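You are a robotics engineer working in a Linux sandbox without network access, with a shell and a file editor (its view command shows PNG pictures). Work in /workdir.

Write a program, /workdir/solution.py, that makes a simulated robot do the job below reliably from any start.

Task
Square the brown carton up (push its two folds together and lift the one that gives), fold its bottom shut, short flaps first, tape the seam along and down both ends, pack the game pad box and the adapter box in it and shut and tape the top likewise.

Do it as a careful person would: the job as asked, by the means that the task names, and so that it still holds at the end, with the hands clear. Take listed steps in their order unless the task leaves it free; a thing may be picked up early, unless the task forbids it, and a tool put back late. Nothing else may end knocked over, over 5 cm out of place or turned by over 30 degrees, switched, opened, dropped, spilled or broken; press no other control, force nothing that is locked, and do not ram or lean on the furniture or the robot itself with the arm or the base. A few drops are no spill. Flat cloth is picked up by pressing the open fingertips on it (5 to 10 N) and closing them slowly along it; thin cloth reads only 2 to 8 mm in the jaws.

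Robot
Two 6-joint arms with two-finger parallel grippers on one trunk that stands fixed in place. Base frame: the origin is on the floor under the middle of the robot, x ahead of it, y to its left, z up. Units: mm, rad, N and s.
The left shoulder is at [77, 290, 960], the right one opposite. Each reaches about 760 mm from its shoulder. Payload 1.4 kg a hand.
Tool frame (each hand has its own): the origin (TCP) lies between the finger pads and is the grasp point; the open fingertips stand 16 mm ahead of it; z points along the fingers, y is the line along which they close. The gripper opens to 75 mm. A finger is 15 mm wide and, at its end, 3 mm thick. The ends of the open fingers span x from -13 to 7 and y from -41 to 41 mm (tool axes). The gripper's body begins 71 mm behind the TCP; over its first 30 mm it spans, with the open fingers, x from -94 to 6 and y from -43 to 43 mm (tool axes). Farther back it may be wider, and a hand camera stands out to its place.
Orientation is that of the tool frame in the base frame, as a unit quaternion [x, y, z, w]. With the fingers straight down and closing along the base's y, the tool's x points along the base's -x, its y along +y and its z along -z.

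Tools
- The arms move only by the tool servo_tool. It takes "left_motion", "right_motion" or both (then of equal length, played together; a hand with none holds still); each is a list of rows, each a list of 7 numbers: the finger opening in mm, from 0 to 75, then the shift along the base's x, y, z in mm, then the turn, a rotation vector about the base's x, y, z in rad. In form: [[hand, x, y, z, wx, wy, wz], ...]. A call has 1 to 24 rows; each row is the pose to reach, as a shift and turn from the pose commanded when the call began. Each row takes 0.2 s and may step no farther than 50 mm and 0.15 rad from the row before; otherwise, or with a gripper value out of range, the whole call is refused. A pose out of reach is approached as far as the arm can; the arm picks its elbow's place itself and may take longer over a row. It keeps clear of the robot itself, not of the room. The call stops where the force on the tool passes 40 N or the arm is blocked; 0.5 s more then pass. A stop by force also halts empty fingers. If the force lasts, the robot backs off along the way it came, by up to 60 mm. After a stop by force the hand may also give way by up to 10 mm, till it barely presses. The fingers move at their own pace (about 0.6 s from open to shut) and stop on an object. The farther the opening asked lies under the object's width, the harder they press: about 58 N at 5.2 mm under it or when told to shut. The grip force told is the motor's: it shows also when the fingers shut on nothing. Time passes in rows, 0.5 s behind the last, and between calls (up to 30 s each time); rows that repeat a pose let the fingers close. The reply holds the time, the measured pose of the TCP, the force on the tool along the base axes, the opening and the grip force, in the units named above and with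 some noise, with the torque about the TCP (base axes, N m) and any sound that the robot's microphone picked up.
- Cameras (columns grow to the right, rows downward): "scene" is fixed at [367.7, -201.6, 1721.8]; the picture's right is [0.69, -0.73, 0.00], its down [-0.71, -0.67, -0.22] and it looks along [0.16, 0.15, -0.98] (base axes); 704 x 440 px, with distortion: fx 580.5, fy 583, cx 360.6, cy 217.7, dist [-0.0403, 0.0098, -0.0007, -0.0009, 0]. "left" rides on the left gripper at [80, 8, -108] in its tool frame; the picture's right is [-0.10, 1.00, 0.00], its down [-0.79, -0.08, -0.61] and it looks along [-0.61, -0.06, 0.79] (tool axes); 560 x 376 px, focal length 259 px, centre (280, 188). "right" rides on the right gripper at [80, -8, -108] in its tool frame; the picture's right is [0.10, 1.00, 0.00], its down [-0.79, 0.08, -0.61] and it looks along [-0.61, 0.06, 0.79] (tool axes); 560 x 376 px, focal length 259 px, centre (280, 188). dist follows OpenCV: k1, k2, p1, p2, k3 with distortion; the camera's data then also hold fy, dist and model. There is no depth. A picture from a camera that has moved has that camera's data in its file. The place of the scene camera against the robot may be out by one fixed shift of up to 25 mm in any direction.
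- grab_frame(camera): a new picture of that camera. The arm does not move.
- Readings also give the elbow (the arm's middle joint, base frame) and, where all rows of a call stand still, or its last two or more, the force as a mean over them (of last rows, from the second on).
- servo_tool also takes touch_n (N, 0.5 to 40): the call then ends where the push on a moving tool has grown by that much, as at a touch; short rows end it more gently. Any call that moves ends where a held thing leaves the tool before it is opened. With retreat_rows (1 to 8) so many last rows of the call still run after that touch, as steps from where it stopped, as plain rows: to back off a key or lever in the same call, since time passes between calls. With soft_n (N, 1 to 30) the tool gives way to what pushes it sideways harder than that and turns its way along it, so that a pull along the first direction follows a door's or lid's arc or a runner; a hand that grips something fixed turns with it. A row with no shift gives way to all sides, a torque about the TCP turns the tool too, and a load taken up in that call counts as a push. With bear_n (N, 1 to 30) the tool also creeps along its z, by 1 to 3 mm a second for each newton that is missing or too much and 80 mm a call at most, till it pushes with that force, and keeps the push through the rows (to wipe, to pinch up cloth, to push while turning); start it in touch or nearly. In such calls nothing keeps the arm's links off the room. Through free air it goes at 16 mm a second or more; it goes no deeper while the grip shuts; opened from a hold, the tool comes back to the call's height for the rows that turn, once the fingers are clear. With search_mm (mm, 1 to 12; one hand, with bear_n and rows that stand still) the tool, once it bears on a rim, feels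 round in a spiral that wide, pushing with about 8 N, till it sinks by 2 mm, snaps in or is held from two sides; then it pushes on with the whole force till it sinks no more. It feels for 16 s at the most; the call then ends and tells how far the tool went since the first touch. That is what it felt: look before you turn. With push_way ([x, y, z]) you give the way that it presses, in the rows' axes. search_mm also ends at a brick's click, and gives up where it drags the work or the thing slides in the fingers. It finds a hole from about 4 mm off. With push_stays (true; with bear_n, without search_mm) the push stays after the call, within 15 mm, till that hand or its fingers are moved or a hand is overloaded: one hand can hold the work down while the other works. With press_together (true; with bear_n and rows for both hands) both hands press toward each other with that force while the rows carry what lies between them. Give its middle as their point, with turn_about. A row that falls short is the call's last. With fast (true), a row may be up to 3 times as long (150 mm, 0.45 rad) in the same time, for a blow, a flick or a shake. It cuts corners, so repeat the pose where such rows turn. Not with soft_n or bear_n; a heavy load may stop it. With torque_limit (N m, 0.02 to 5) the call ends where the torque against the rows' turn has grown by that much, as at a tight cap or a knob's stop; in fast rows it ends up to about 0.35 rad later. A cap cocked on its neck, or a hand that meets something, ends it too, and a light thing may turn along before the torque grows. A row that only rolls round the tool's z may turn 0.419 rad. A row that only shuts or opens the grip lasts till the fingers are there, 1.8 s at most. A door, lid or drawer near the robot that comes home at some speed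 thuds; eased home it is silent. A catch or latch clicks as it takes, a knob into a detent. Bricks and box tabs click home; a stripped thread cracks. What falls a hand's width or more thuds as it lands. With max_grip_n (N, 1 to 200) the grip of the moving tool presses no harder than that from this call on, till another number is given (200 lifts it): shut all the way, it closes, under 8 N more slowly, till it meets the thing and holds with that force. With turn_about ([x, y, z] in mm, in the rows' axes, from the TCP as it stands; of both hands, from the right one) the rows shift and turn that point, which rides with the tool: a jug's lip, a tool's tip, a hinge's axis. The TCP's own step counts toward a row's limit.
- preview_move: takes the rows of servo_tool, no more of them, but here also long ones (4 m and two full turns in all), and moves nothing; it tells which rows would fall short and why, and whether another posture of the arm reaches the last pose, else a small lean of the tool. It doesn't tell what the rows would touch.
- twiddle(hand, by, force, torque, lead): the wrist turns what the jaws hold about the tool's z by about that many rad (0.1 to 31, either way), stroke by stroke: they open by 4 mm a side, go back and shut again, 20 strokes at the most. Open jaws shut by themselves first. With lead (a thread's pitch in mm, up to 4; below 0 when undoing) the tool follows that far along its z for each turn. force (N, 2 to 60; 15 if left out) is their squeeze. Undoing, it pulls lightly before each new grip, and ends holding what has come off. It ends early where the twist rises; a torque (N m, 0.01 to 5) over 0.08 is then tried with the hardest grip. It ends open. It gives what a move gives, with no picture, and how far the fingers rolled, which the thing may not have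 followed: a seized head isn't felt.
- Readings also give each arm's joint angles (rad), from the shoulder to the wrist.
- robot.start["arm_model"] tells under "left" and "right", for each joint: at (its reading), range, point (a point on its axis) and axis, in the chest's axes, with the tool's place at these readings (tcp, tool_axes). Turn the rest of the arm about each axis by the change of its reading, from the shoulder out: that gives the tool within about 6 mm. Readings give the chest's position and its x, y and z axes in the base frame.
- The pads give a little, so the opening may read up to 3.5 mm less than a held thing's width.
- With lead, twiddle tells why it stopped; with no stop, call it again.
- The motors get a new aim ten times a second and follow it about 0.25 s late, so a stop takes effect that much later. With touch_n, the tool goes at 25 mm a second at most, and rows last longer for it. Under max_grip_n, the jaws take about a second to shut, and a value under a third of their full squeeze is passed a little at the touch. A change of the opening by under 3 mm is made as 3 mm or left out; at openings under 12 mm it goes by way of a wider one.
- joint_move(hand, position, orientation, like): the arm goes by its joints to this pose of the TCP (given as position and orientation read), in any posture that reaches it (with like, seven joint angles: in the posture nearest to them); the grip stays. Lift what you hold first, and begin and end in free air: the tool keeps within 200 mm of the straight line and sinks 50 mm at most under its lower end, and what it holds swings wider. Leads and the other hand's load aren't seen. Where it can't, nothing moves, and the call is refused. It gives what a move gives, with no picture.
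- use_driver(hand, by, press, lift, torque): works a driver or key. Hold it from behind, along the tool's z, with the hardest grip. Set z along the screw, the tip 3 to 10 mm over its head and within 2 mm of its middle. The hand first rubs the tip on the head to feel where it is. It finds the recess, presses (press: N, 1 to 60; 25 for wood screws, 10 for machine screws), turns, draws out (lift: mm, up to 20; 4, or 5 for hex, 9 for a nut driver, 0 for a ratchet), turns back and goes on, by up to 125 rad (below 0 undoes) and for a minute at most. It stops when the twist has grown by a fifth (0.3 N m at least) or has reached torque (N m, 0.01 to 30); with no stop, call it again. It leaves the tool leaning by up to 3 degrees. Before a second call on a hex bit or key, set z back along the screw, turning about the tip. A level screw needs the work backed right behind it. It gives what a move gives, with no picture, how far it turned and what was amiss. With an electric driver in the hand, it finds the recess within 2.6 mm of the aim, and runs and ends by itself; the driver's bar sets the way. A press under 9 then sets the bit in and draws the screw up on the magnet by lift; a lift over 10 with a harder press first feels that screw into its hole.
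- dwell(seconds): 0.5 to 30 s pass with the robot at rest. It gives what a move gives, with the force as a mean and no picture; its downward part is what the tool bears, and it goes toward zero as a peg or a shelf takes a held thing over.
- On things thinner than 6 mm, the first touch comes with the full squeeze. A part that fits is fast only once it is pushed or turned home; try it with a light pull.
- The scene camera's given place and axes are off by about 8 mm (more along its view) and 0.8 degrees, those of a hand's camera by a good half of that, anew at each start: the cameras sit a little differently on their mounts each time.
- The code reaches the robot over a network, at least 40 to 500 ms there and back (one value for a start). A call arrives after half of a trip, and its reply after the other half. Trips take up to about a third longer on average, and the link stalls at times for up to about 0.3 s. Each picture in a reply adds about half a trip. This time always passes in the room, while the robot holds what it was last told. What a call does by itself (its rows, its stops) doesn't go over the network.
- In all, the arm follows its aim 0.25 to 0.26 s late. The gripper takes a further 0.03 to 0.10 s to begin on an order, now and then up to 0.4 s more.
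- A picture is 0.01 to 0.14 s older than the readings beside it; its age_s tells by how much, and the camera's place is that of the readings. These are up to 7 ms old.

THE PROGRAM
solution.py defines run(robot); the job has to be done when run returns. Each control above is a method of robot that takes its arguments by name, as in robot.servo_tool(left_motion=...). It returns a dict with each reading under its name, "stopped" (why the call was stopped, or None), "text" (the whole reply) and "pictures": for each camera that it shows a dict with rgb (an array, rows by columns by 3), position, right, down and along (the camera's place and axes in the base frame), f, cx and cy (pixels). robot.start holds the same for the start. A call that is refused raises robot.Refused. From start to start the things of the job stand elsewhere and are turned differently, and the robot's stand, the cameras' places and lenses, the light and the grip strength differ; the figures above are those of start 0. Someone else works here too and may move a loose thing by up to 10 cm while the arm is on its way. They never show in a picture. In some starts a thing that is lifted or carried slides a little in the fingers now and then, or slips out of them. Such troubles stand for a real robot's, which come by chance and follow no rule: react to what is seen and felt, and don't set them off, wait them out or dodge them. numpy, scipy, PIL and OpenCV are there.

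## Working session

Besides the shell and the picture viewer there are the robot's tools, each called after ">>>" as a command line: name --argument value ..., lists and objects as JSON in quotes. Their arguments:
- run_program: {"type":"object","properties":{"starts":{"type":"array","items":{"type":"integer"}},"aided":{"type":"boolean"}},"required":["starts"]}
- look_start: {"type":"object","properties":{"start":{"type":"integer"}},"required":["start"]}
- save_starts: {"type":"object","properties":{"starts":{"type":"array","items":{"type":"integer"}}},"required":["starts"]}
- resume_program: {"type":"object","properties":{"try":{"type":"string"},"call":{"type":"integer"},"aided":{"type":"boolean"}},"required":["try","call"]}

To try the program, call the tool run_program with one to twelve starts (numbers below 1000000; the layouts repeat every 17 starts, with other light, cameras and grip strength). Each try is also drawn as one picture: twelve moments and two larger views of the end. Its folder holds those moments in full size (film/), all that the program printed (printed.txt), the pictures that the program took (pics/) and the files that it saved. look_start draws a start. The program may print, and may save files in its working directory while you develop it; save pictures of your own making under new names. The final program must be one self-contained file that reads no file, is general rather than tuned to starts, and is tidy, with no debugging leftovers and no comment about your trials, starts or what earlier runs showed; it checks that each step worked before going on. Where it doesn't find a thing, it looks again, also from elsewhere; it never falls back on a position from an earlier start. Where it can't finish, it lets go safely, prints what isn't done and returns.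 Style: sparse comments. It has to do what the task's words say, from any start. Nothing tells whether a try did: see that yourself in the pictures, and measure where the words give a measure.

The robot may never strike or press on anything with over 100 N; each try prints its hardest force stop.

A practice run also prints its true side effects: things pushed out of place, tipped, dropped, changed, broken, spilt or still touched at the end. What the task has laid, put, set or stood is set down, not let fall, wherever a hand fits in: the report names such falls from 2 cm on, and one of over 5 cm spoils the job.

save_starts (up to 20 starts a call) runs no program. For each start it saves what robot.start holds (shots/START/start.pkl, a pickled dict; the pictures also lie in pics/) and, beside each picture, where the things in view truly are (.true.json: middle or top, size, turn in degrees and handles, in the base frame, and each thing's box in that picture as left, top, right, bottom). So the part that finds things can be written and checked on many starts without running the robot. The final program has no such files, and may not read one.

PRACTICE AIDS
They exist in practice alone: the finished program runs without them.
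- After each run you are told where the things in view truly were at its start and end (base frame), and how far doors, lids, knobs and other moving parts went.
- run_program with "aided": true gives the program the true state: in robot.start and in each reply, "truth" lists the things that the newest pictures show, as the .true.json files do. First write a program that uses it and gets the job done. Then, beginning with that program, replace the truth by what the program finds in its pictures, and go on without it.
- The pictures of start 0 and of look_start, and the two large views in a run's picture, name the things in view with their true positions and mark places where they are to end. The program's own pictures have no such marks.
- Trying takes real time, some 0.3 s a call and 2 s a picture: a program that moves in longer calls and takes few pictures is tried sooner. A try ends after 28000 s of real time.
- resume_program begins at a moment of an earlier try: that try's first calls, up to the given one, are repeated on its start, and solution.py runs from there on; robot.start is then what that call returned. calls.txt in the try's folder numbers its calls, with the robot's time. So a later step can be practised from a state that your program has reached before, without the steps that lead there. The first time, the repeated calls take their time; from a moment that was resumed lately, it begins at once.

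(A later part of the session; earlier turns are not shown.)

```bash
cd /workdir; ls; ls src tmp | head -120
```

```text
__pycache__
dry.py
mk.sh
pics
runs
shots
show.py
solution.py
src
start0
tmp
tools_montage.py
src:
core.py
dbg.py
e1.py
e10.py
e11.py
e12.py
e13.py
e14.py
e15.py
e16.py
e17.py
e18.py
e2.py
e3.py
e4.py
e5.py
e6.py
e7.py
e8.py
e9.py
f0.py
f1.py
f2.py
f3.py
f4.py
gun0.py
vis0.py

tmp:
a.png
clear.py
dry
edge.py
forces.py
lib.py
log.txt
m1.png
m2.png
r1.py
rect.py
s3.py
s4.py
search1.py
search2.py
search3.py
t1.py
```

```bash
cd /workdir; cat src/core.py src/dbg.py src/gun0.py src/f0.py src/f1.py
```

```text
import math

import cv2
import numpy as np
from scipy.optimize import least_squares
from scipy.spatial.transform import Rotation

HANDS = ("left", "right")
SIDE = {"left": 1.0, "right": -1.0}
X, Y, Z = np.eye(3)
rad = math.radians


class Failed(Exception):
    pass


# ---------------------------------------------------------------- geometry

def vec(*a):
    return np.array(a, float)


def unit(v):
    v = np.asarray(v, float)
    return v / np.linalg.norm(v)


def rot(v):
    return cv2.Rodrigues(np.asarray(v, float))[0]


def rotvec(R):
    return Rotation.from_matrix(R).as_rotvec()


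def pose(p=(0, 0, 0), R=np.eye(3)):
    T = np.eye(4)
    T[:3, :3], T[:3, 3] = R, p
    return T


def inv(T):
    return pose(-T[:3, :3].T @ T[:3, 3], T[:3, :3].T)


def at(T, p):
    return np.asarray(p, float) @ T[:3, :3].T + T[:3, 3]


def shifted(T, d):
    return pose(T[:3, 3] + d, T[:3, :3])


def turned(T, w, about):
    R = rot(w)
    return pose(R @ (T[:3, 3] - about) + about, R @ T[:3, :3])


def aim(z, x):
    """Tool axes with the fingers along z and the camera's side toward x."""
    z = unit(z)
    x = unit(np.asarray(x, float) - z * np.dot(x, z))
    return np.c_[x, np.cross(z, x), z]


def blend(A, B, t):
    w = rotvec(B[:3, :3] @ A[:3, :3].T)
    return pose(A[:3, 3] + t * (B[:3, 3] - A[:3, 3]), rot(w * t) @ A[:3, :3])


def gap(A, B):
    return np.linalg.norm(A[:3, 3] - B[:3, 3]), np.linalg.norm(rotvec(A[:3, :3] @ B[:3, :3].T))


def wrap(a, period=2 * math.pi):
    return (a + period / 2) % period - period / 2


# ---------------------------------------------------------------- arm model

UPPER, FORE, FORE_BEND, WRIST, TOOL = 264.0, 252.3, 0.2401, 74.0, vec(43.8, 0, 166.4)
LOW = vec(-2.583, -1.536, 0.035, -1.536, 0.035, -2.059)
HIGH = vec(3.019, 2.059, 3.054, 1.536, 3.107, 2.059)


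def joints_for(hand, T):
    """Joint angles and the room left to the nearest limit (negative: out of reach)."""
    s, R = SIDE[hand], T[:3, :3]
    w = T[:3, 3] - R @ TOOL - vec(60, 300 * s, 960)
    yaw = math.atan2(w[1], w[0])
    out, side = vec(math.cos(yaw), math.sin(yaw), 0), vec(-math.sin(yaw), math.cos(yaw), 0)
    pitch = math.atan2(R[:, 2] @ out, R[2, 2]) % (2 * math.pi)
    swing = math.asin(np.clip(R[:, 2] @ side, -1, 1))
    r, h = w @ out - 20 - WRIST * math.sin(pitch), w[2] - WRIST * math.cos(pitch)
    c = (r * r + h * h - UPPER ** 2 - FORE ** 2) / (2 * UPPER * FORE)
    bend = math.acos(np.clip(c, -1, 1))
    q2 = math.atan2(r, h) - math.atan2(FORE * math.sin(bend), UPPER + FORE * math.cos(bend))
    q3 = bend + FORE_BEND
    x0 = out * math.cos(pitch) - Z * math.sin(pitch)
    roll = math.atan2(np.cross(x0, R[:, 0]) @ R[:, 2], x0 @ R[:, 0])
    q = vec(-s * yaw, q2, q3, pitch - q2 - q3, math.pi / 2 + s * swing, -s * roll)
    return q, min((q - LOW).min(), (HIGH - q).min(), (0.97 - c) * 2)


def links_for(hand, q):
    """Shoulder, elbow, wrist and wrist centre, and the tool's pose."""
    s = SIDE[hand]
    yaw = -s * q[0]
    out, side = vec(math.cos(yaw), math.sin(yaw), 0), vec(-math.sin(yaw), math.cos(yaw), 0)
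    pts = [vec(60, 300 * s, 960) + 20 * out]
    pitch = q[1] + q[2] + q[3]
    for length, a in ((UPPER, q[1]), (FORE, q[1] + q[2] - FORE_BEND), (WRIST, pitch)):
        pts.append(pts[-1] + length * (out * math.sin(a) + Z * math.cos(a)))
    swing = s * (q[4] - math.pi / 2)
    z = (out * math.sin(pitch) + Z * math.cos(pitch)) * math.cos(swing) + side * math.sin(swing)
    R = aim(z, rot(-s * q[5] * z) @ (out * math.cos(pitch) - Z * math.sin(pitch)))
    return np.array(pts), pose(pts[-1] + R @ TOOL, R)


# ---------------------------------------------------------------- motion

class Arms:
    def __init__(self, robot):
        self.robot = robot
        self.now, self.force, self.width, self.q, self.heard = {}, {}, {}, {}, []
        self.read(robot.start)
        self.cmd = dict(self.now)
        self.grip = {h: 75.0 for h in HANDS}

    def read(self, reply):
        self.reply = reply
        for line in reply.get("text", "").split("\n"):
            if line.startswith("heard:"):
                self.heard += line[6:].replace(",", " ").split()
        for h in HANDS:
            if h + "_position" in reply:
                self.now[h] = pose(reply[h + "_position"], Rotation.from_quat(reply[h + "_orientation"]).as_matrix())
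                self.force[h] = np.array(reply.get(h + "_mean force", reply[h + "_contact_force"]), float)
                self.width[h] = reply[h + "_grip_width"]
                self.q[h] = np.delete(reply[h + "_joint angles"], 2)
        return reply

    def play(self, tracks, grip=None, **options):
        """Runs through lists of poses, one a row. Returns why it stopped, if it did."""
        self.grip.update(grip or {})
        n = max(len(t) for t in tracks.values())
        tracks = {h: list(t) + [t[-1]] * (n - len(t)) for h, t in tracks.items()}
        for i in range(0, n, 24):
            rows = {}
            for h, track in tracks.items():
                A = self.cmd[h]
                rows[h + "_motion"] = [
                    [float(self.grip[h]), *map(float, T[:3, 3] - A[:3, 3]), *map(float, rotvec(T[:3, :3] @ A[:3, :3].T))]
                    for T in track[i:i + 24]]
            reply = self.read(self.robot.servo_tool(**rows, **options))
            stopped = reply["stopped"] or ("out of reach" if "out of reach" in reply["text"] else None)
            if stopped:
                self.cmd = dict(self.now)
                return stopped
            for h, track in tracks.items():
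                self.cmd[h] = track[i:i + 24][-1]
        return None

    def go(self, step=30.0, turn=0.11, rest=0, grip=None, options=None, **ways):
        """Moves each hand straight through its poses; the hands keep in step."""
        ways = {h: [self.cmd[h]] + (list(w) if isinstance(w, list) else [w]) for h, w in ways.items()}
        legs = max(len(w) for w in ways.values())
        ways = {h: w + [w[-1]] * (legs - len(w)) for h, w in ways.items()}
        tracks = {h: [] for h in ways}
        for k in range(1, legs):
            gaps = [gap(w[k - 1], w[k]) for w in ways.values()]
            n = max(1, math.ceil(max(max(d / step, a / turn) for d, a in gaps)))
            for h, w in ways.items():
                tracks[h] += [blend(w[k - 1], w[k], (i + 1) / n) for i in range(n)]
        return self.play({h: t + [t[-1]] * rest for h, t in tracks.items()}, grip, **(options or {}))

    def fingers(self, rest=3, options=None, **widths):
        return self.play({h: [self.cmd[h]] * rest for h in widths}, widths, **(options or {}))

    def swing(self, grip=None, **goals):
        """Moves through free air along straight lines in joint space."""
        ends = {h: (joints_for(h, self.cmd[h])[0], joints_for(h, T)[0]) for h, T in goals.items()}
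        ways = {h: [links_for(h, a + (b - a) * t)[1] for t in np.linspace(0, 1, 41)] for h, (a, b) in ends.items()}
        worst = max(max(d / 42, a / 0.12) for w in ways.values() for d, a in map(gap, w, w[1:]))
        n = max(1, math.ceil(worst * 40))
        tracks = {h: [links_for(h, a + (b - a) * (i + 1) / n)[1] for i in range(n)] for h, (a, b) in ends.items()}
        return self.play(tracks, grip)


def jacobian(hand, q):
    T = links_for(hand, q)[1]
    J = np.zeros((6, 6))
    for i in range(6):
        U = links_for(hand, q + 1e-4 * np.eye(6)[i])[1]
        J[:, i] = np.r_[(U[:3, 3] - T[:3, 3]) / 1000, rotvec(U[:3, :3] @ T[:3, :3].T)] / 1e-4
    return J


STIFF = vec(80, 80, 80, 10, 10, 10)


def loaded(hand, T, *loads):
    """The command under which the soft arm rests at T while it exerts these forces at these points of the tool."""
    q = joints_for(hand, T)[0]
    wrench = sum(np.r_[f, np.cross(T[:3, :3] @ np.asarray(p, float) / 1000, f)] for f, p in loads)
    return links_for(hand, q + jacobian(hand, q).T @ wrench / STIFF)[1]


def exerted(arms, hand, point):
    """The force that the hand exerts at this point of the tool, judged by how far the joints lag."""
    q = joints_for(hand, arms.now[hand])[0]
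    J = jacobian(hand, q)
    arm = arms.now[hand][:3, :3] @ np.asarray(point, float) / 1000
    lever = J[:3] + np.cross(J[3:].T, arm).T
    weight = vec(1, 1, 1, 4, 4, 4)
    torque = (joints_for(hand, arms.cmd[hand])[0] - q) * STIFF
    return np.linalg.lstsq(lever.T * weight[:, None], torque * weight, rcond=None)[0]

# ---- development only
import os, json, pickle
_LOG=open('log.txt','a')
def log(*a):
    with np.printoptions(precision=1,suppress=True,linewidth=200):
        print(*a,file=_LOG,flush=True)
def st(A,tag='',hands=HANDS):
    for h in hands:
        d=A.now[h][:3,3]-A.cmd[h][:3,3]; w=np.degrees(rotvec(A.now[h][:3,:3]@A.cmd[h][:3,:3].T))
        log(f"{tag} t={A.reply.get('time')} {h[0]}",A.now[h][:3,3],'err',d,np.round(w).astype(int),'F',A.force[h],'w',A.width[h],(A.reply.get('stopped') or '')[:70],*[f'{k}={v}' for k,v in A.reply.items() if 'sound' in k or 'hear' in k])
TRUTH={}
_N=[0]
def snap(A,tag,cams=('scene',),names=None):
    allseen={}
    for c in cams:
        r=A.robot.grab_frame(camera=c)
        _N[0]+=1
        cv2.imwrite(f's{_N[0]:02d}_{tag}_{c}.jpg',r['pictures'][c]['rgb'][:,:,::-1] if c=='scene' else r['pictures'][c]['rgb'][::-1,::-1,::-1])
        seen={t['name']:t for t in r.get('truth',[])}
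        TRUTH.update(seen)
        allseen.update(seen)
    sh=lambda n:n.replace('brown carton ','').replace(' flap','').replace('bottom','B').replace('top','T').replace(' ','').replace('front','f').replace('back','b').replace('left','l').replace('right','r').replace('wall','W')
    log('  ',tag,' '.join(sh(n)+'=%g'%t['now'] for n,t in sorted(allseen.items()) if 'now' in t and abs(t['now'])>1.5 and not (n.endswith('back wall') and any(k.endswith(('left wall','right wall')) for k in allseen))),
        *[f"{sh(n)[-7:]}{[round(v) for v in t.get('centre',t.get('top'))]} y{t.get('yaw')} t{t.get('tilt')}" for n,t in allseen.items() if n in (names or ('brown carton',))])
    return r
def reach(h,Ts,tag=''):
    m=[joints_for(h,T)[1] for T in Ts]
    if min(m)<0.03: log('REACH',tag,h,np.round(m,2).tolist())
REC=[]
_play=Arms.play
def _rec_play(self,*a,**k):
    r=_play(self,*a,**k)
    REC.append(dict(grip=dict(self.grip),cmd=dict(self.cmd),now=dict(self.now),q=dict(self.q),reply={k:v for k,v in self.reply.items() if k not in('pictures','truth')}))
    pickle.dump(REC,open('rec.pkl','wb'))
    return r
Arms.play=_rec_play
def resume(A,run):
    import glob
    rec=pickle.load(open(glob.glob('/workdir/runs/%03d_*/**/rec.pkl'%run,recursive=True)[0],'rb'))
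    rec=[r for r in rec if r['reply']['time']<=A.robot.start['time']+1e-6]; r=rec[-1]
    A.cmd=dict(r['cmd']); A.now={**r['now'],**A.now}; A.read(r['reply']); A.grip=dict(r.get('grip',{h:(0 if A.width[h]<50 else 75) for h in HANDS})); REC.extend(rec)
_read=Arms.read
def _log_read(self,reply):
    extra=[l.replace('approached as far as the arm can','')[:170] for l in reply.get('text','').split('\n') if l and not l.startswith(('stops so far','time','left_','right_','chest','left joints','right joints','stopped: None','truth'))]
    if extra and hasattr(self,'cmd') and reply.get('time')!=self.robot.start['time']: log('   TEXT',extra)
    return _read(self,reply)
Arms.read=_log_read

def tip(p,R,y=0.0,z=16.0):
    return pose(np.asarray(p,float)-R@vec(-3,y,z),R)
def lean(b):
    return aim((0,math.sin(rad(b)),-math.cos(rad(b))),-X)
ROLLER=vec(141.5,-50.5,0)
def hold(gam,flip,u=-58):   # tool in gun frame
    g=rad(gam); return pose((u,-18,-6),aim((math.cos(g),0,-math.sin(g)),flip*vec(-math.sin(g),0,-math.cos(g))))
def lying(x,y,yaw): return pose((x,y,769),rot(Z*rad(yaw)))
def working(p,psi,al):
    t=vec(math.cos(rad(psi)),math.sin(rad(psi)),0); al=rad(al)
    u=-math.cos(al)*Z-math.sin(al)*t; v=-t*math.cos(al)+math.sin(al)*Z
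    R=np.c_[u,v,np.cross(u,v)]
    return pose(p-R@ROLLER,R)
def look(eye,target,h='left',floor=775):
    k=SIDE[h]; Rc=np.c_[(-0.10*k,1.0,0),(-0.79,-0.08*k,-0.61),(-0.61,-0.06*k,0.79)]
    u_,_,vt=np.linalg.svd(Rc); Rc=u_@vt
    a=unit(np.asarray(target,float)-eye); best=None
    for sp in range(0,360,15):
      for off in (0,0.2,0.35):
        d=rot(a*rad(sp))@unit(np.cross(a,vec(.1,.2,1))); r=np.cross(d,a)
        R=rot(off*r)@np.c_[r,d,a]@Rc.T; T=pose(eye-R@vec(80,8*k,-108),R)
        m=min(joints_for(h,T)[1],0.3,(at(T,vec(0,0,16))[2]-floor)/100,(at(T,vec(-44,0,-110))[2]-floor-45)/100)+off*0.05
        if best is None or m>best[0]: best=(m,T)
    if best[0]<0.03: log('LOOK',best[0])
    return best[1]
G=('red tape gun',)
PT=vec(-3,0,16)
def tipat(p,R,pt=PT): return pose(p-R@pt,R)
def flapgrip(crease,head,h,side=-1,out=56,tw=-32):
    d=vec(math.cos(rad(head)),math.sin(rad(head)),0)
    z=d*math.cos(rad(h))-Z*math.sin(rad(h))
    return pose(crease-out*z,aim(z,np.cross(Z,d)*side)@rot(Y*rad(tw)))
def pointing(head,pitch):
    d=vec(math.cos(rad(head)),math.sin(rad(head)),0)
    return aim(d*math.cos(rad(pitch))-Z*math.sin(rad(pitch)),-d*math.sin(rad(pitch))-Z*math.cos(rad(pitch)))
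def short(C,h,a,off=0,r=55,f=0):
    o=Y*SIDE[h]; a_=rad(a); along=Z*math.cos(a_)-o*math.sin(a_); n=o*math.cos(a_)+Z*math.sin(a_)
    T=C@tipat(110*o+along*r+n*(6+off),pointing(-90*SIDE[h],np.interp(a,[0,90,135],[42,50,62])))
    return loaded(h,T,(-C[:3,:3]@n*f,PT))
def long_(C,h,a,off=0,r=58,f=0,t=8):
    o=X*SIDE[h]; a_=rad(a); along=Z*math.cos(a_)-o*math.sin(a_); n=o*math.cos(a_)+Z*math.sin(a_)
    T=C@tipat(80*o+4*Z+t*SIDE[h]*Y+along*r+n*(7+off),pointing(-80,30) if h=='left' else pointing(25,34))
    return loaded(h,T,(-C[:3,:3]@n*f,PT))
def near(c,yaw,dz=0,h=90,top=922):
    C=pose((*c,top+dz),rot(Z*rad(yaw)))
    return flapgrip(at(C,vec(-81.5,0,0)),yaw,h,-1,56,-3)
def long_(C,h,a,off=0,r=60,f=0,t=0):
    o=X*SIDE[h]; a_=rad(a); along=Z*math.cos(a_)-o*math.sin(a_); n=o*math.cos(a_)+Z*math.sin(a_)
    T=C@tipat(80*o+4*Z+t*Y+along*r+n*(8+off),pointing(-135 if h=='left' else 0,np.interp(a,[20,80],[14,34])))
    return loaded(h,T,(-C[:3,:3]@n*f,PT)) if f else T
def holdpose(C,t=75,f=0,dz=0,x=0):
    T=C@tipat(vec(x,t,4+9+dz),pointing(-90,34))
    return loaded('left',T,(-Z*f,PT))
def carton(A,top=918):
    t=TRUTH['brown carton']; R=rot(Z*rad(t['yaw']+90)); C=pose(vec(*t['centre'][:2],top)+R@vec(81.5,0,0),R); log('C',C[:3,3],t['yaw']+90); return C
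```

```bash
cd /workdir; for f in f2 f3 f4 e4 e7 e9 e10 e11; do echo "#### $f"; cat src/$f.py; done
```

```text
#### f2
class Flap:
    def __init__(s,C,hand,out,half,dz,heading,pitches):
        s.hand=hand; s.o=C[:3,:3]@out; s.hinge=at(C,half*out+dz*Z); s.heading=heading+math.degrees(math.atan2(C[1,0],C[0,0])); s.pitches=pitches
    def normal(s,a): return s.o*math.cos(rad(a))+Z*math.sin(rad(a))
    def pose(s,a,r,off=0,f=0,fa=None):
        T=tipat(s.hinge+r*s.normal(a+90)+(8+off)*s.normal(a),pointing(s.heading,np.interp(a,*s.pitches)))
        return loaded(s.hand,T,(-f*s.normal(a if fa is None else fa),PT))
    def read(s,A):
        d=at(A.now[s.hand],PT)-s.hinge; x,z=-d@s.o,d[2]; r=math.sqrt(max(x*x+z*z-64,1))
        return math.degrees(math.atan2(x,z)+math.atan2(8,r)),r
def capped(f,most): return f*min(1,most/max(np.linalg.norm(f),1e-6))
def fold(A,F,B,hb,end,r0=58,f0=6.):
    f=0.7*f0; a=-4; r=r0; home=F.hinge.copy(); Bp=B.pose(0,hb,-1)
    for k in range(24):
        nxt=min(a+11,end); fa=max(a,0)+3; H=f*math.cos(rad(fa))
        A.go(step=8,**{F.hand:F.pose(nxt,r0+np.clip(0.5*(r0-r),-8,8),0,f,fa),B.hand:B.pose(0,hb,-1,max(H-0.25*f*math.sin(rad(fa)),0))})
        give=(at(A.now[B.hand],PT)-at(Bp,PT))@B.o
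        F.hinge=home-F.o*(max(give,-4)+0.9*H)
        a,r=F.read(A); e=exerted(A,F.hand,PT); f=float(np.clip(-e@F.normal(a),0.8*f0,1.5*f0))
        log('a %.0f r %.0f f %.1f tan %.1f'%(a,r,-e@F.normal(a),e@F.normal(a+90)),'give %.0f h %.0f'%(give,(at(A.now[B.hand],PT)-B.hinge)[2]))
        if k%3==2: snap(A,'k%d'%k)
        if a>end-7: break
    F.hinge=home
def straddle(C,t=75,f=0,dz=0,x=0,pitch=52):
    return loaded('left',C@tipat(vec(x,t,4+9+dz),pointing(-90,pitch)),(-Z*f,PT))
def fetch(A):
    g0=lying(460,-494,0); H1=hold(90,1); T=g0@H1
    A.swing(right=shifted(T,Z*90),grip={'right':55}); A.go(right=T,step=12,rest=2); A.fingers(right=0)
    U=lying(430,-500,52)@H1
    A.go(right=[shifted(T,Z*50),shifted(U,Z*50),U],step=10,rest=2); A.fingers(right=55); A.go(right=shifted(U,Z*90)); snap(A,'park',('right',),G)
    t=TRUTH['red tape gun']; T=lying(*t['centre'][:2],t['yaw'])@hold(70,-1)
    A.swing(right=shifted(T,Z*90)); A.go(right=T,step=12,rest=2); A.fingers(right=0)
    A.go(right=shifted(T,Z*150),step=14)
H2=hold(70,-1); Hi=inv(H2)
def gun(C,s,z,al,f=vec(0,0,0),x=0):
    psi=90+math.degrees(math.atan2(C[1,0],C[0,0]))
    T=working(at(C,vec(x,s,z+7)),psi,al)@H2
    return loaded('right',T,(4.6*Z,at(Hi,vec(8,-8,0))),(C[:3,:3]@np.asarray(f,float),at(Hi,ROLLER)))
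def grep(A,C,tag):
    Gp=inv(C)@A.now['right']@Hi; p=at(Gp,ROLLER)-7*Z
    log(tag,'roller',p,'al %.0f roll %.0f'%(math.degrees(math.atan2(-Gp[1,0],-Gp[2,0])),math.degrees(math.asin(Gp[2,2]))),'F',-A.force['right']@C[:3,:3],'L',at(inv(C),at(A.now['left'],PT)),A.reply['stopped'] or '')
#### f3
def park(A):
    U=lying(430,-500,52)@H2
    A.swing(right=shifted(U,Z*200)); A.go(right=shifted(U,Z*40),step=20); A.go(right=loaded('right',U,(3*Z,at(Hi,vec(8,-8,0)))),step=8,rest=2)
    A.fingers(right=55); A.go(right=shifted(U,Z*120))
#### f4
def vee(h,K,th,tilt=25,fwd=0,out=0,f=0,w=60,cam=-1):
    """K: frame at the middle between the two corners, y toward the left one; th: turn about y."""
    s=SIDE[h]; R=K[:3,:3]@rot(Y*rad(th)); b=R@rot(Z*rad(-8.7))@Y*s; up=R@Z
    z=K[:3,:3]@unit(vec(math.tan(rad(fwd)),-s,-math.tan(rad(tilt))))
    Rt=aim(z,cam*up); Rt=np.c_[np.cross(unit(np.cross(z,cam*up)),z),unit(np.cross(z,cam*up)),z]
    line=Rt[:,1]; side=np.cross(up,b); e=math.atan2(line@b*np.sign(line@side),abs(line@side))
    mid=(w/2)*(-b*math.cos(2*e)-side*math.sin(2*e))
    T=tipat(at(K,vec(0,s*140,0))+mid+K[:3,1]*s*(out+3),Rt)
    return loaded(h,T,(-s*K[:3,1]*f+0.5*Z,PT)) if f else T
#### e4
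def run(robot):
    A=Arms(robot)
    PT=vec(-3,0,16)
    L=lambda y,z,b=-28: tip((440,y,z),lean(b))
    Rr=lambda y,z,b=-8: tip((440,y,z),lean(b))
    tips=lambda: [at(A.now[h],PT) for h in HANDS]
    A.swing(left=L(45,860),right=Rr(-375,860),grip={'left':0,'right':0})
    A.go(left=L(42,755),right=Rr(-375,755),rest=1)
    A.go(left=L(42,724),right=Rr(-375,724),step=5,rest=2)
    zl,zr=[t[2] for t in tips()]
    A.go(left=L(42,zl-3),right=Rr(-375,zr+0),step=5,rest=2)
    A.go(left=L(20,zl-3),right=Rr(-350,zr+0),step=3,rest=2)
    yl,yr=[t[1] for t in tips()]; log(zl,zr,*tips())
    def at_(th,f):
        c,s=math.cos(rad(th)),math.sin(rad(th))
        sh=np.interp(th,[30,90],[0,-130])
        Tl=L(yl+sh+np.interp(th,[30,60,115],[0,-5,5]),zl+np.interp(th,[30,50],[1,14]),np.interp(th,[50,115],[-28,-55]))
        r=np.interp(th,[30,90],[163,152])
        Tr=Rr(yr+sh+163-r*c-3*s,zr+r*s-5*max(c,0)+np.interp(th,[90,170],[0,6]),np.interp(th,[40,115],[-8,-40]))
        d=unit(vec(0,220+160*c,-160*s))
        if th>115: return None,loaded('right',Tr,(vec(0,1.5,-f),PT))
        return loaded('left',Tl,(vec(0,-f*d[1],-4*(th<35)),PT)),loaded('right',Tr,(f*d,PT))
    def arc(ths,fs=None,tag=None):
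        fs=fs or [np.interp(t,[8,15,30,60],[22,16,7,4]) for t in ths]
        w=[at_(t,f) for t,f in zip(ths,fs)]
        if ths[0]>115: A.go(right=[b for a,b in w],step=10,rest=2)
        else: A.go(left=[a for a,b in w],right=[b for a,b in w],step=10,rest=2)
        if tag: log(ths[-1],*tips(),A.force['left'],A.force['right'],A.reply['stopped']); snap(A,f'{tag}{ths[-1]}')
    arc([2,2,8,15],[6,10,22,18])
    arc([22,30,45,60,75,90],None,'th')
    arc([100,115],None,'th')
    arc([116],[8],'th')
    A.go(left=[shifted(A.now['left'],vec(0,60,30)),L(200,950)])
    snap(A,'alone')
    arc([125,135],[7,6],'th')
    arc([145,155],[5,5],'th')
    arc([165],[5],'th')
    arc([150,135,120,105,90,75],[1,1,1,0,0,0],'back')
    A.go(right=shifted(A.cmd['right'],vec(0,-60,80)));snap(A,'free')
    robot.dwell(seconds=20); snap(A,'wait')
#### e7
def flapgrip(crease,head,h,side=-1,out=54,tw=15):
    d=vec(math.cos(rad(head)),math.sin(rad(head)),0)
    z=d*math.cos(rad(h))-Z*math.sin(rad(h))
    return pose(crease-out*z,aim(z,np.cross(Z,d)*side)@rot(Y*rad(tw)))
def run(robot):
    A=Arms(robot); resume(A,14)
    c0=vec(446.5,-186,823)
    T=flapgrip(c0+vec(-51,0,81.5),0,10); reach('right',[T,T@pose((0,0,-50))])
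    A.swing(right=shifted(T@pose((0,0,-50)),vec(0,0,90)),grip={'right':60}); A.go(right=[T@pose((0,0,-50)),shifted(T,vec(0,0,-5))],step=12,rest=2); st(A,'at',['right'])
    A.go(right=T,step=3,rest=4,grip={'right':0}); st(A,'grip',['right']); snap(A,'grip')
    def W(phi,lift,c,head,h=None):
        f=rad(phi); z=740+131*math.sin(f)+83*math.cos(f)+lift
        C=pose((*c,z),rot(Z*rad(head))@rot(Y*f))
        T=flapgrip(at(C,vec(-51,0,81.5)),head,h or phi+3); reach('right',[T],str(phi))
        return loaded('right',T,(Z*1.0,vec(0,0,60)))
    c1=vec(430,-130)
    A.go(right=[W(phi,20,c0[:2]+(c1-c0[:2])*phi/70,45*phi/70) for phi in range(10,71,10)],step=12,turn=0.07,rest=2); snap(A,'70')
    A.go(right=[W(83,12,c1,45)],step=12,turn=0.05,rest=2); st(A,'83',['right']); snap(A,'83')
    A.go(right=W(83,-2,c1,45),step=5,rest=2); st(A,'down',['right']); snap(A,'down')
    A.fingers(right=50); snap(A,'open')
    A.go(right=shifted(A.cmd['right'],vec(10,10,0)),step=5); A.go(right=flapgrip(vec(*c1,1020)+vec(68,68,0),45,60),step=10); snap(A,'free',('scene','right'))
#### e9
def run(robot):
    A=Arms(robot); resume(A,20)
    def near(c,yaw,dz=0,h=90):
        C=pose((*c,922+dz),rot(Z*rad(yaw)))
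        return flapgrip(at(C,vec(-81.5,0,0)),yaw,h,-1,56,-3)
    c0=(427,-126); c1=(420,-85)
    A.go(right=near(c0,44,55,72),grip={'right':50}); A.go(right=near(c0,44),step=10,rest=1); A.fingers(right=0)
    A.go(right=[near(c0,44,12),near(c1,0,12),near(c1,0,-1)],step=8,turn=0.08,rest=2); A.fingers(right=50); A.go(right=near(c1,0,55,72),step=15)
    A.swing(right=tipat(vec(430,-300,1080),pointing(50,50)),grip={'right':75}); snap(A,'free')
    t=TRUTH['brown carton']; yaw=rad(t['yaw']+90); R=rot(Z*yaw); C=pose(vec(*t['centre'][:2],918)+R@vec(81.5,0,0),R); log(C[:3,3],t['yaw'])
    A.swing(grip={'left':75},**{h:short(C,h,0,45) for h in HANDS})
    A.go(rest=2,**{h:short(C,h,0,12) for h in HANDS})
    def rep(tag):
        for h in HANDS:
            o=C[:3,1]*SIDE[h]
            d=at(A.now[h],PT)-C[:3,3]-110*o
            log(tag,h,'ang %.0f r %.0f'%(math.degrees(math.atan2(-d@o,d[2])),math.hypot(d@o,d[2])),'F',A.force[h],A.reply['stopped'] or '')
        snap(A,tag)
    last=0
    for a,f in ((10,1),(30,3),(60,3),(90,3),(115,3),(135,3),(150,4)):
        A.go(step=6,rest=2,**{h:[short(C,h,t,0,f=f) for t in np.linspace(last,a,4)[1:]] for h in HANDS}); rep('a%d'%a); last=a
    robot.dwell(seconds=10)
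    A.go(step=8,**{h:[short(C,h,t) for t in (130,110,90,70)]+[short(C,h,60,50)] for h in HANDS}); rep('back')
    robot.dwell(seconds=10); snap(A,'wait')
#### e10
def run(robot):
    A=Arms(robot); resume(A,23)
    C=pose((417,-85.5,918),rot(Z*rad(-1)))
    A.go(left=short(C,'left',20,70,r=90),right=short(C,'right',20,40,r=80))
    c0=(417,-85.5); c1=(420,-110)
    A.swing(left=tipat(vec(480,150,1040),pointing(-70,35)),right=near(c0,0,60,72),grip={'right':50,'left':0}); A.go(right=near(c0,0),step=10,rest=1); A.fingers(right=0)
    A.go(right=[near(c0,0,12),near(c1,45,12),near(c1,45,-1)],step=8,turn=0.08,rest=2); A.fingers(right=50); A.go(right=near(c1,45,60,72),step=15)
    C=pose((*c1,918),rot(Z*rad(45)))
    A.swing(right=shifted(long_(C,'right',0,40),Z*60),grip={'right':75}); snap(A,'turned'); C=carton(A)
    A.go(rest=0,**{h:long_(C,h,0,35) for h in HANDS})
    A.go(rest=2,step=8,**{h:long_(C,h,0,8) for h in HANDS})
    def rep(tag):
        for h in HANDS:
            o=X*SIDE[h]
            d=at(inv(C),at(A.now[h],PT))-80*o-4*Z
            log(tag,h,'ang %.0f r %.0f t %.0f'%(math.degrees(math.atan2(-d@o,d[2])),math.hypot(d@o,d[2]),d[1]),'F',A.force[h]@C[:3,:3],A.reply['stopped'] or '')
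        snap(A,tag)
    rep('pre')
    last=0
    for a,f in ((3,4),(15,6),(35,6.5),(55,6.5),(75,6.5),(90,7.5)):
        A.go(step=5,rest=2,**{h:[long_(C,h,t,0,f=f) for t in np.linspace(last,a,4)[1:]] for h in HANDS}); rep('a%d'%a); last=a
    robot.dwell(seconds=15)
    A.go(left=[long_(C,'left',a,o) for a,o in ((75,0),(60,10),(45,30))],step=10); rep('up')
    A.swing(left=holdpose(C,dz=85,x=12),grip={'left':70}); rep('over')
    A.go(left=[holdpose(C,dz=35,x=10,f=4),holdpose(C,dz=10,x=3,f=7)],step=8)
    A.go(left=holdpose(C,f=12),rest=2,step=8,grip={'left':50}); rep('hold')
    A.go(right=[long_(C,'right',90,30),long_(C,'right',45,100,t=-100)]); rep('alone')
#### e11
def run(robot):
    A=Arms(robot); resume(A,26)
    C=pose((392.6,-86.4,918),rot(Z*rad(44)))
    L=Flap(C,'left',X,80,4,-135,([0,70],[20,34])); R=Flap(C,'right',-X,80,4,0,([18,70],[76,66])); RB=Flap(C,'right',-X,80,4,0,([0,1],[24,24]))
    A.go(left=L.pose(0,24,10),right=R.pose(0,58,25)); A.go(step=8,left=L.pose(0,24,2),right=R.pose(0,58,8))
    fold(A,R,L,24,88); robot.dwell(seconds=5); snap(A,'near')
    A.go(step=10,right=[R.pose(60,55,5),R.pose(35,45,15),RB.pose(0,10,15),RB.pose(0,-6,0)],left=[L.pose(0,24,8),L.pose(0,58,6)])
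    fold(A,L,RB,-6,88); robot.dwell(seconds=5); snap(A,'far')
    A.go(step=10,left=[L.pose(60,58,10),L.pose(35,60,30)],right=RB.pose(0,20,30)); snap(A,'up')
    C=carton(A)
    A.swing(left=straddle(C,dz=85),grip={'left':75},right=tipat(vec(380,-330,1000),pointing(20,50))); snap(A,'over')
    f=vec(0,0,0)
    for dz in (52,42,32,22,12,4,-2):
        A.go(left=loaded('left',straddle(C,dz=dz),(f,PT)),step=6); e=exerted(A,'left',PT); log(at(inv(C),at(A.now['left'],PT)),e); f=capped(e*vec(.5,.5,1)-Z*1,16)
    A.go(left=straddle(C,f=14),rest=3,grip={'left':50}); snap(A,'hold'); log(at(inv(C),at(A.now['left'],PT)))
    if TRUTH['brown carton front bottom flap']['now']<80 or TRUTH['brown carton back bottom flap']['now']<80: return
    fetch(A)
    A.swing(right=gun(C,-190,40,20)); grep(A,C,'ready'); snap(A,'ready',('scene','left','right'))
```

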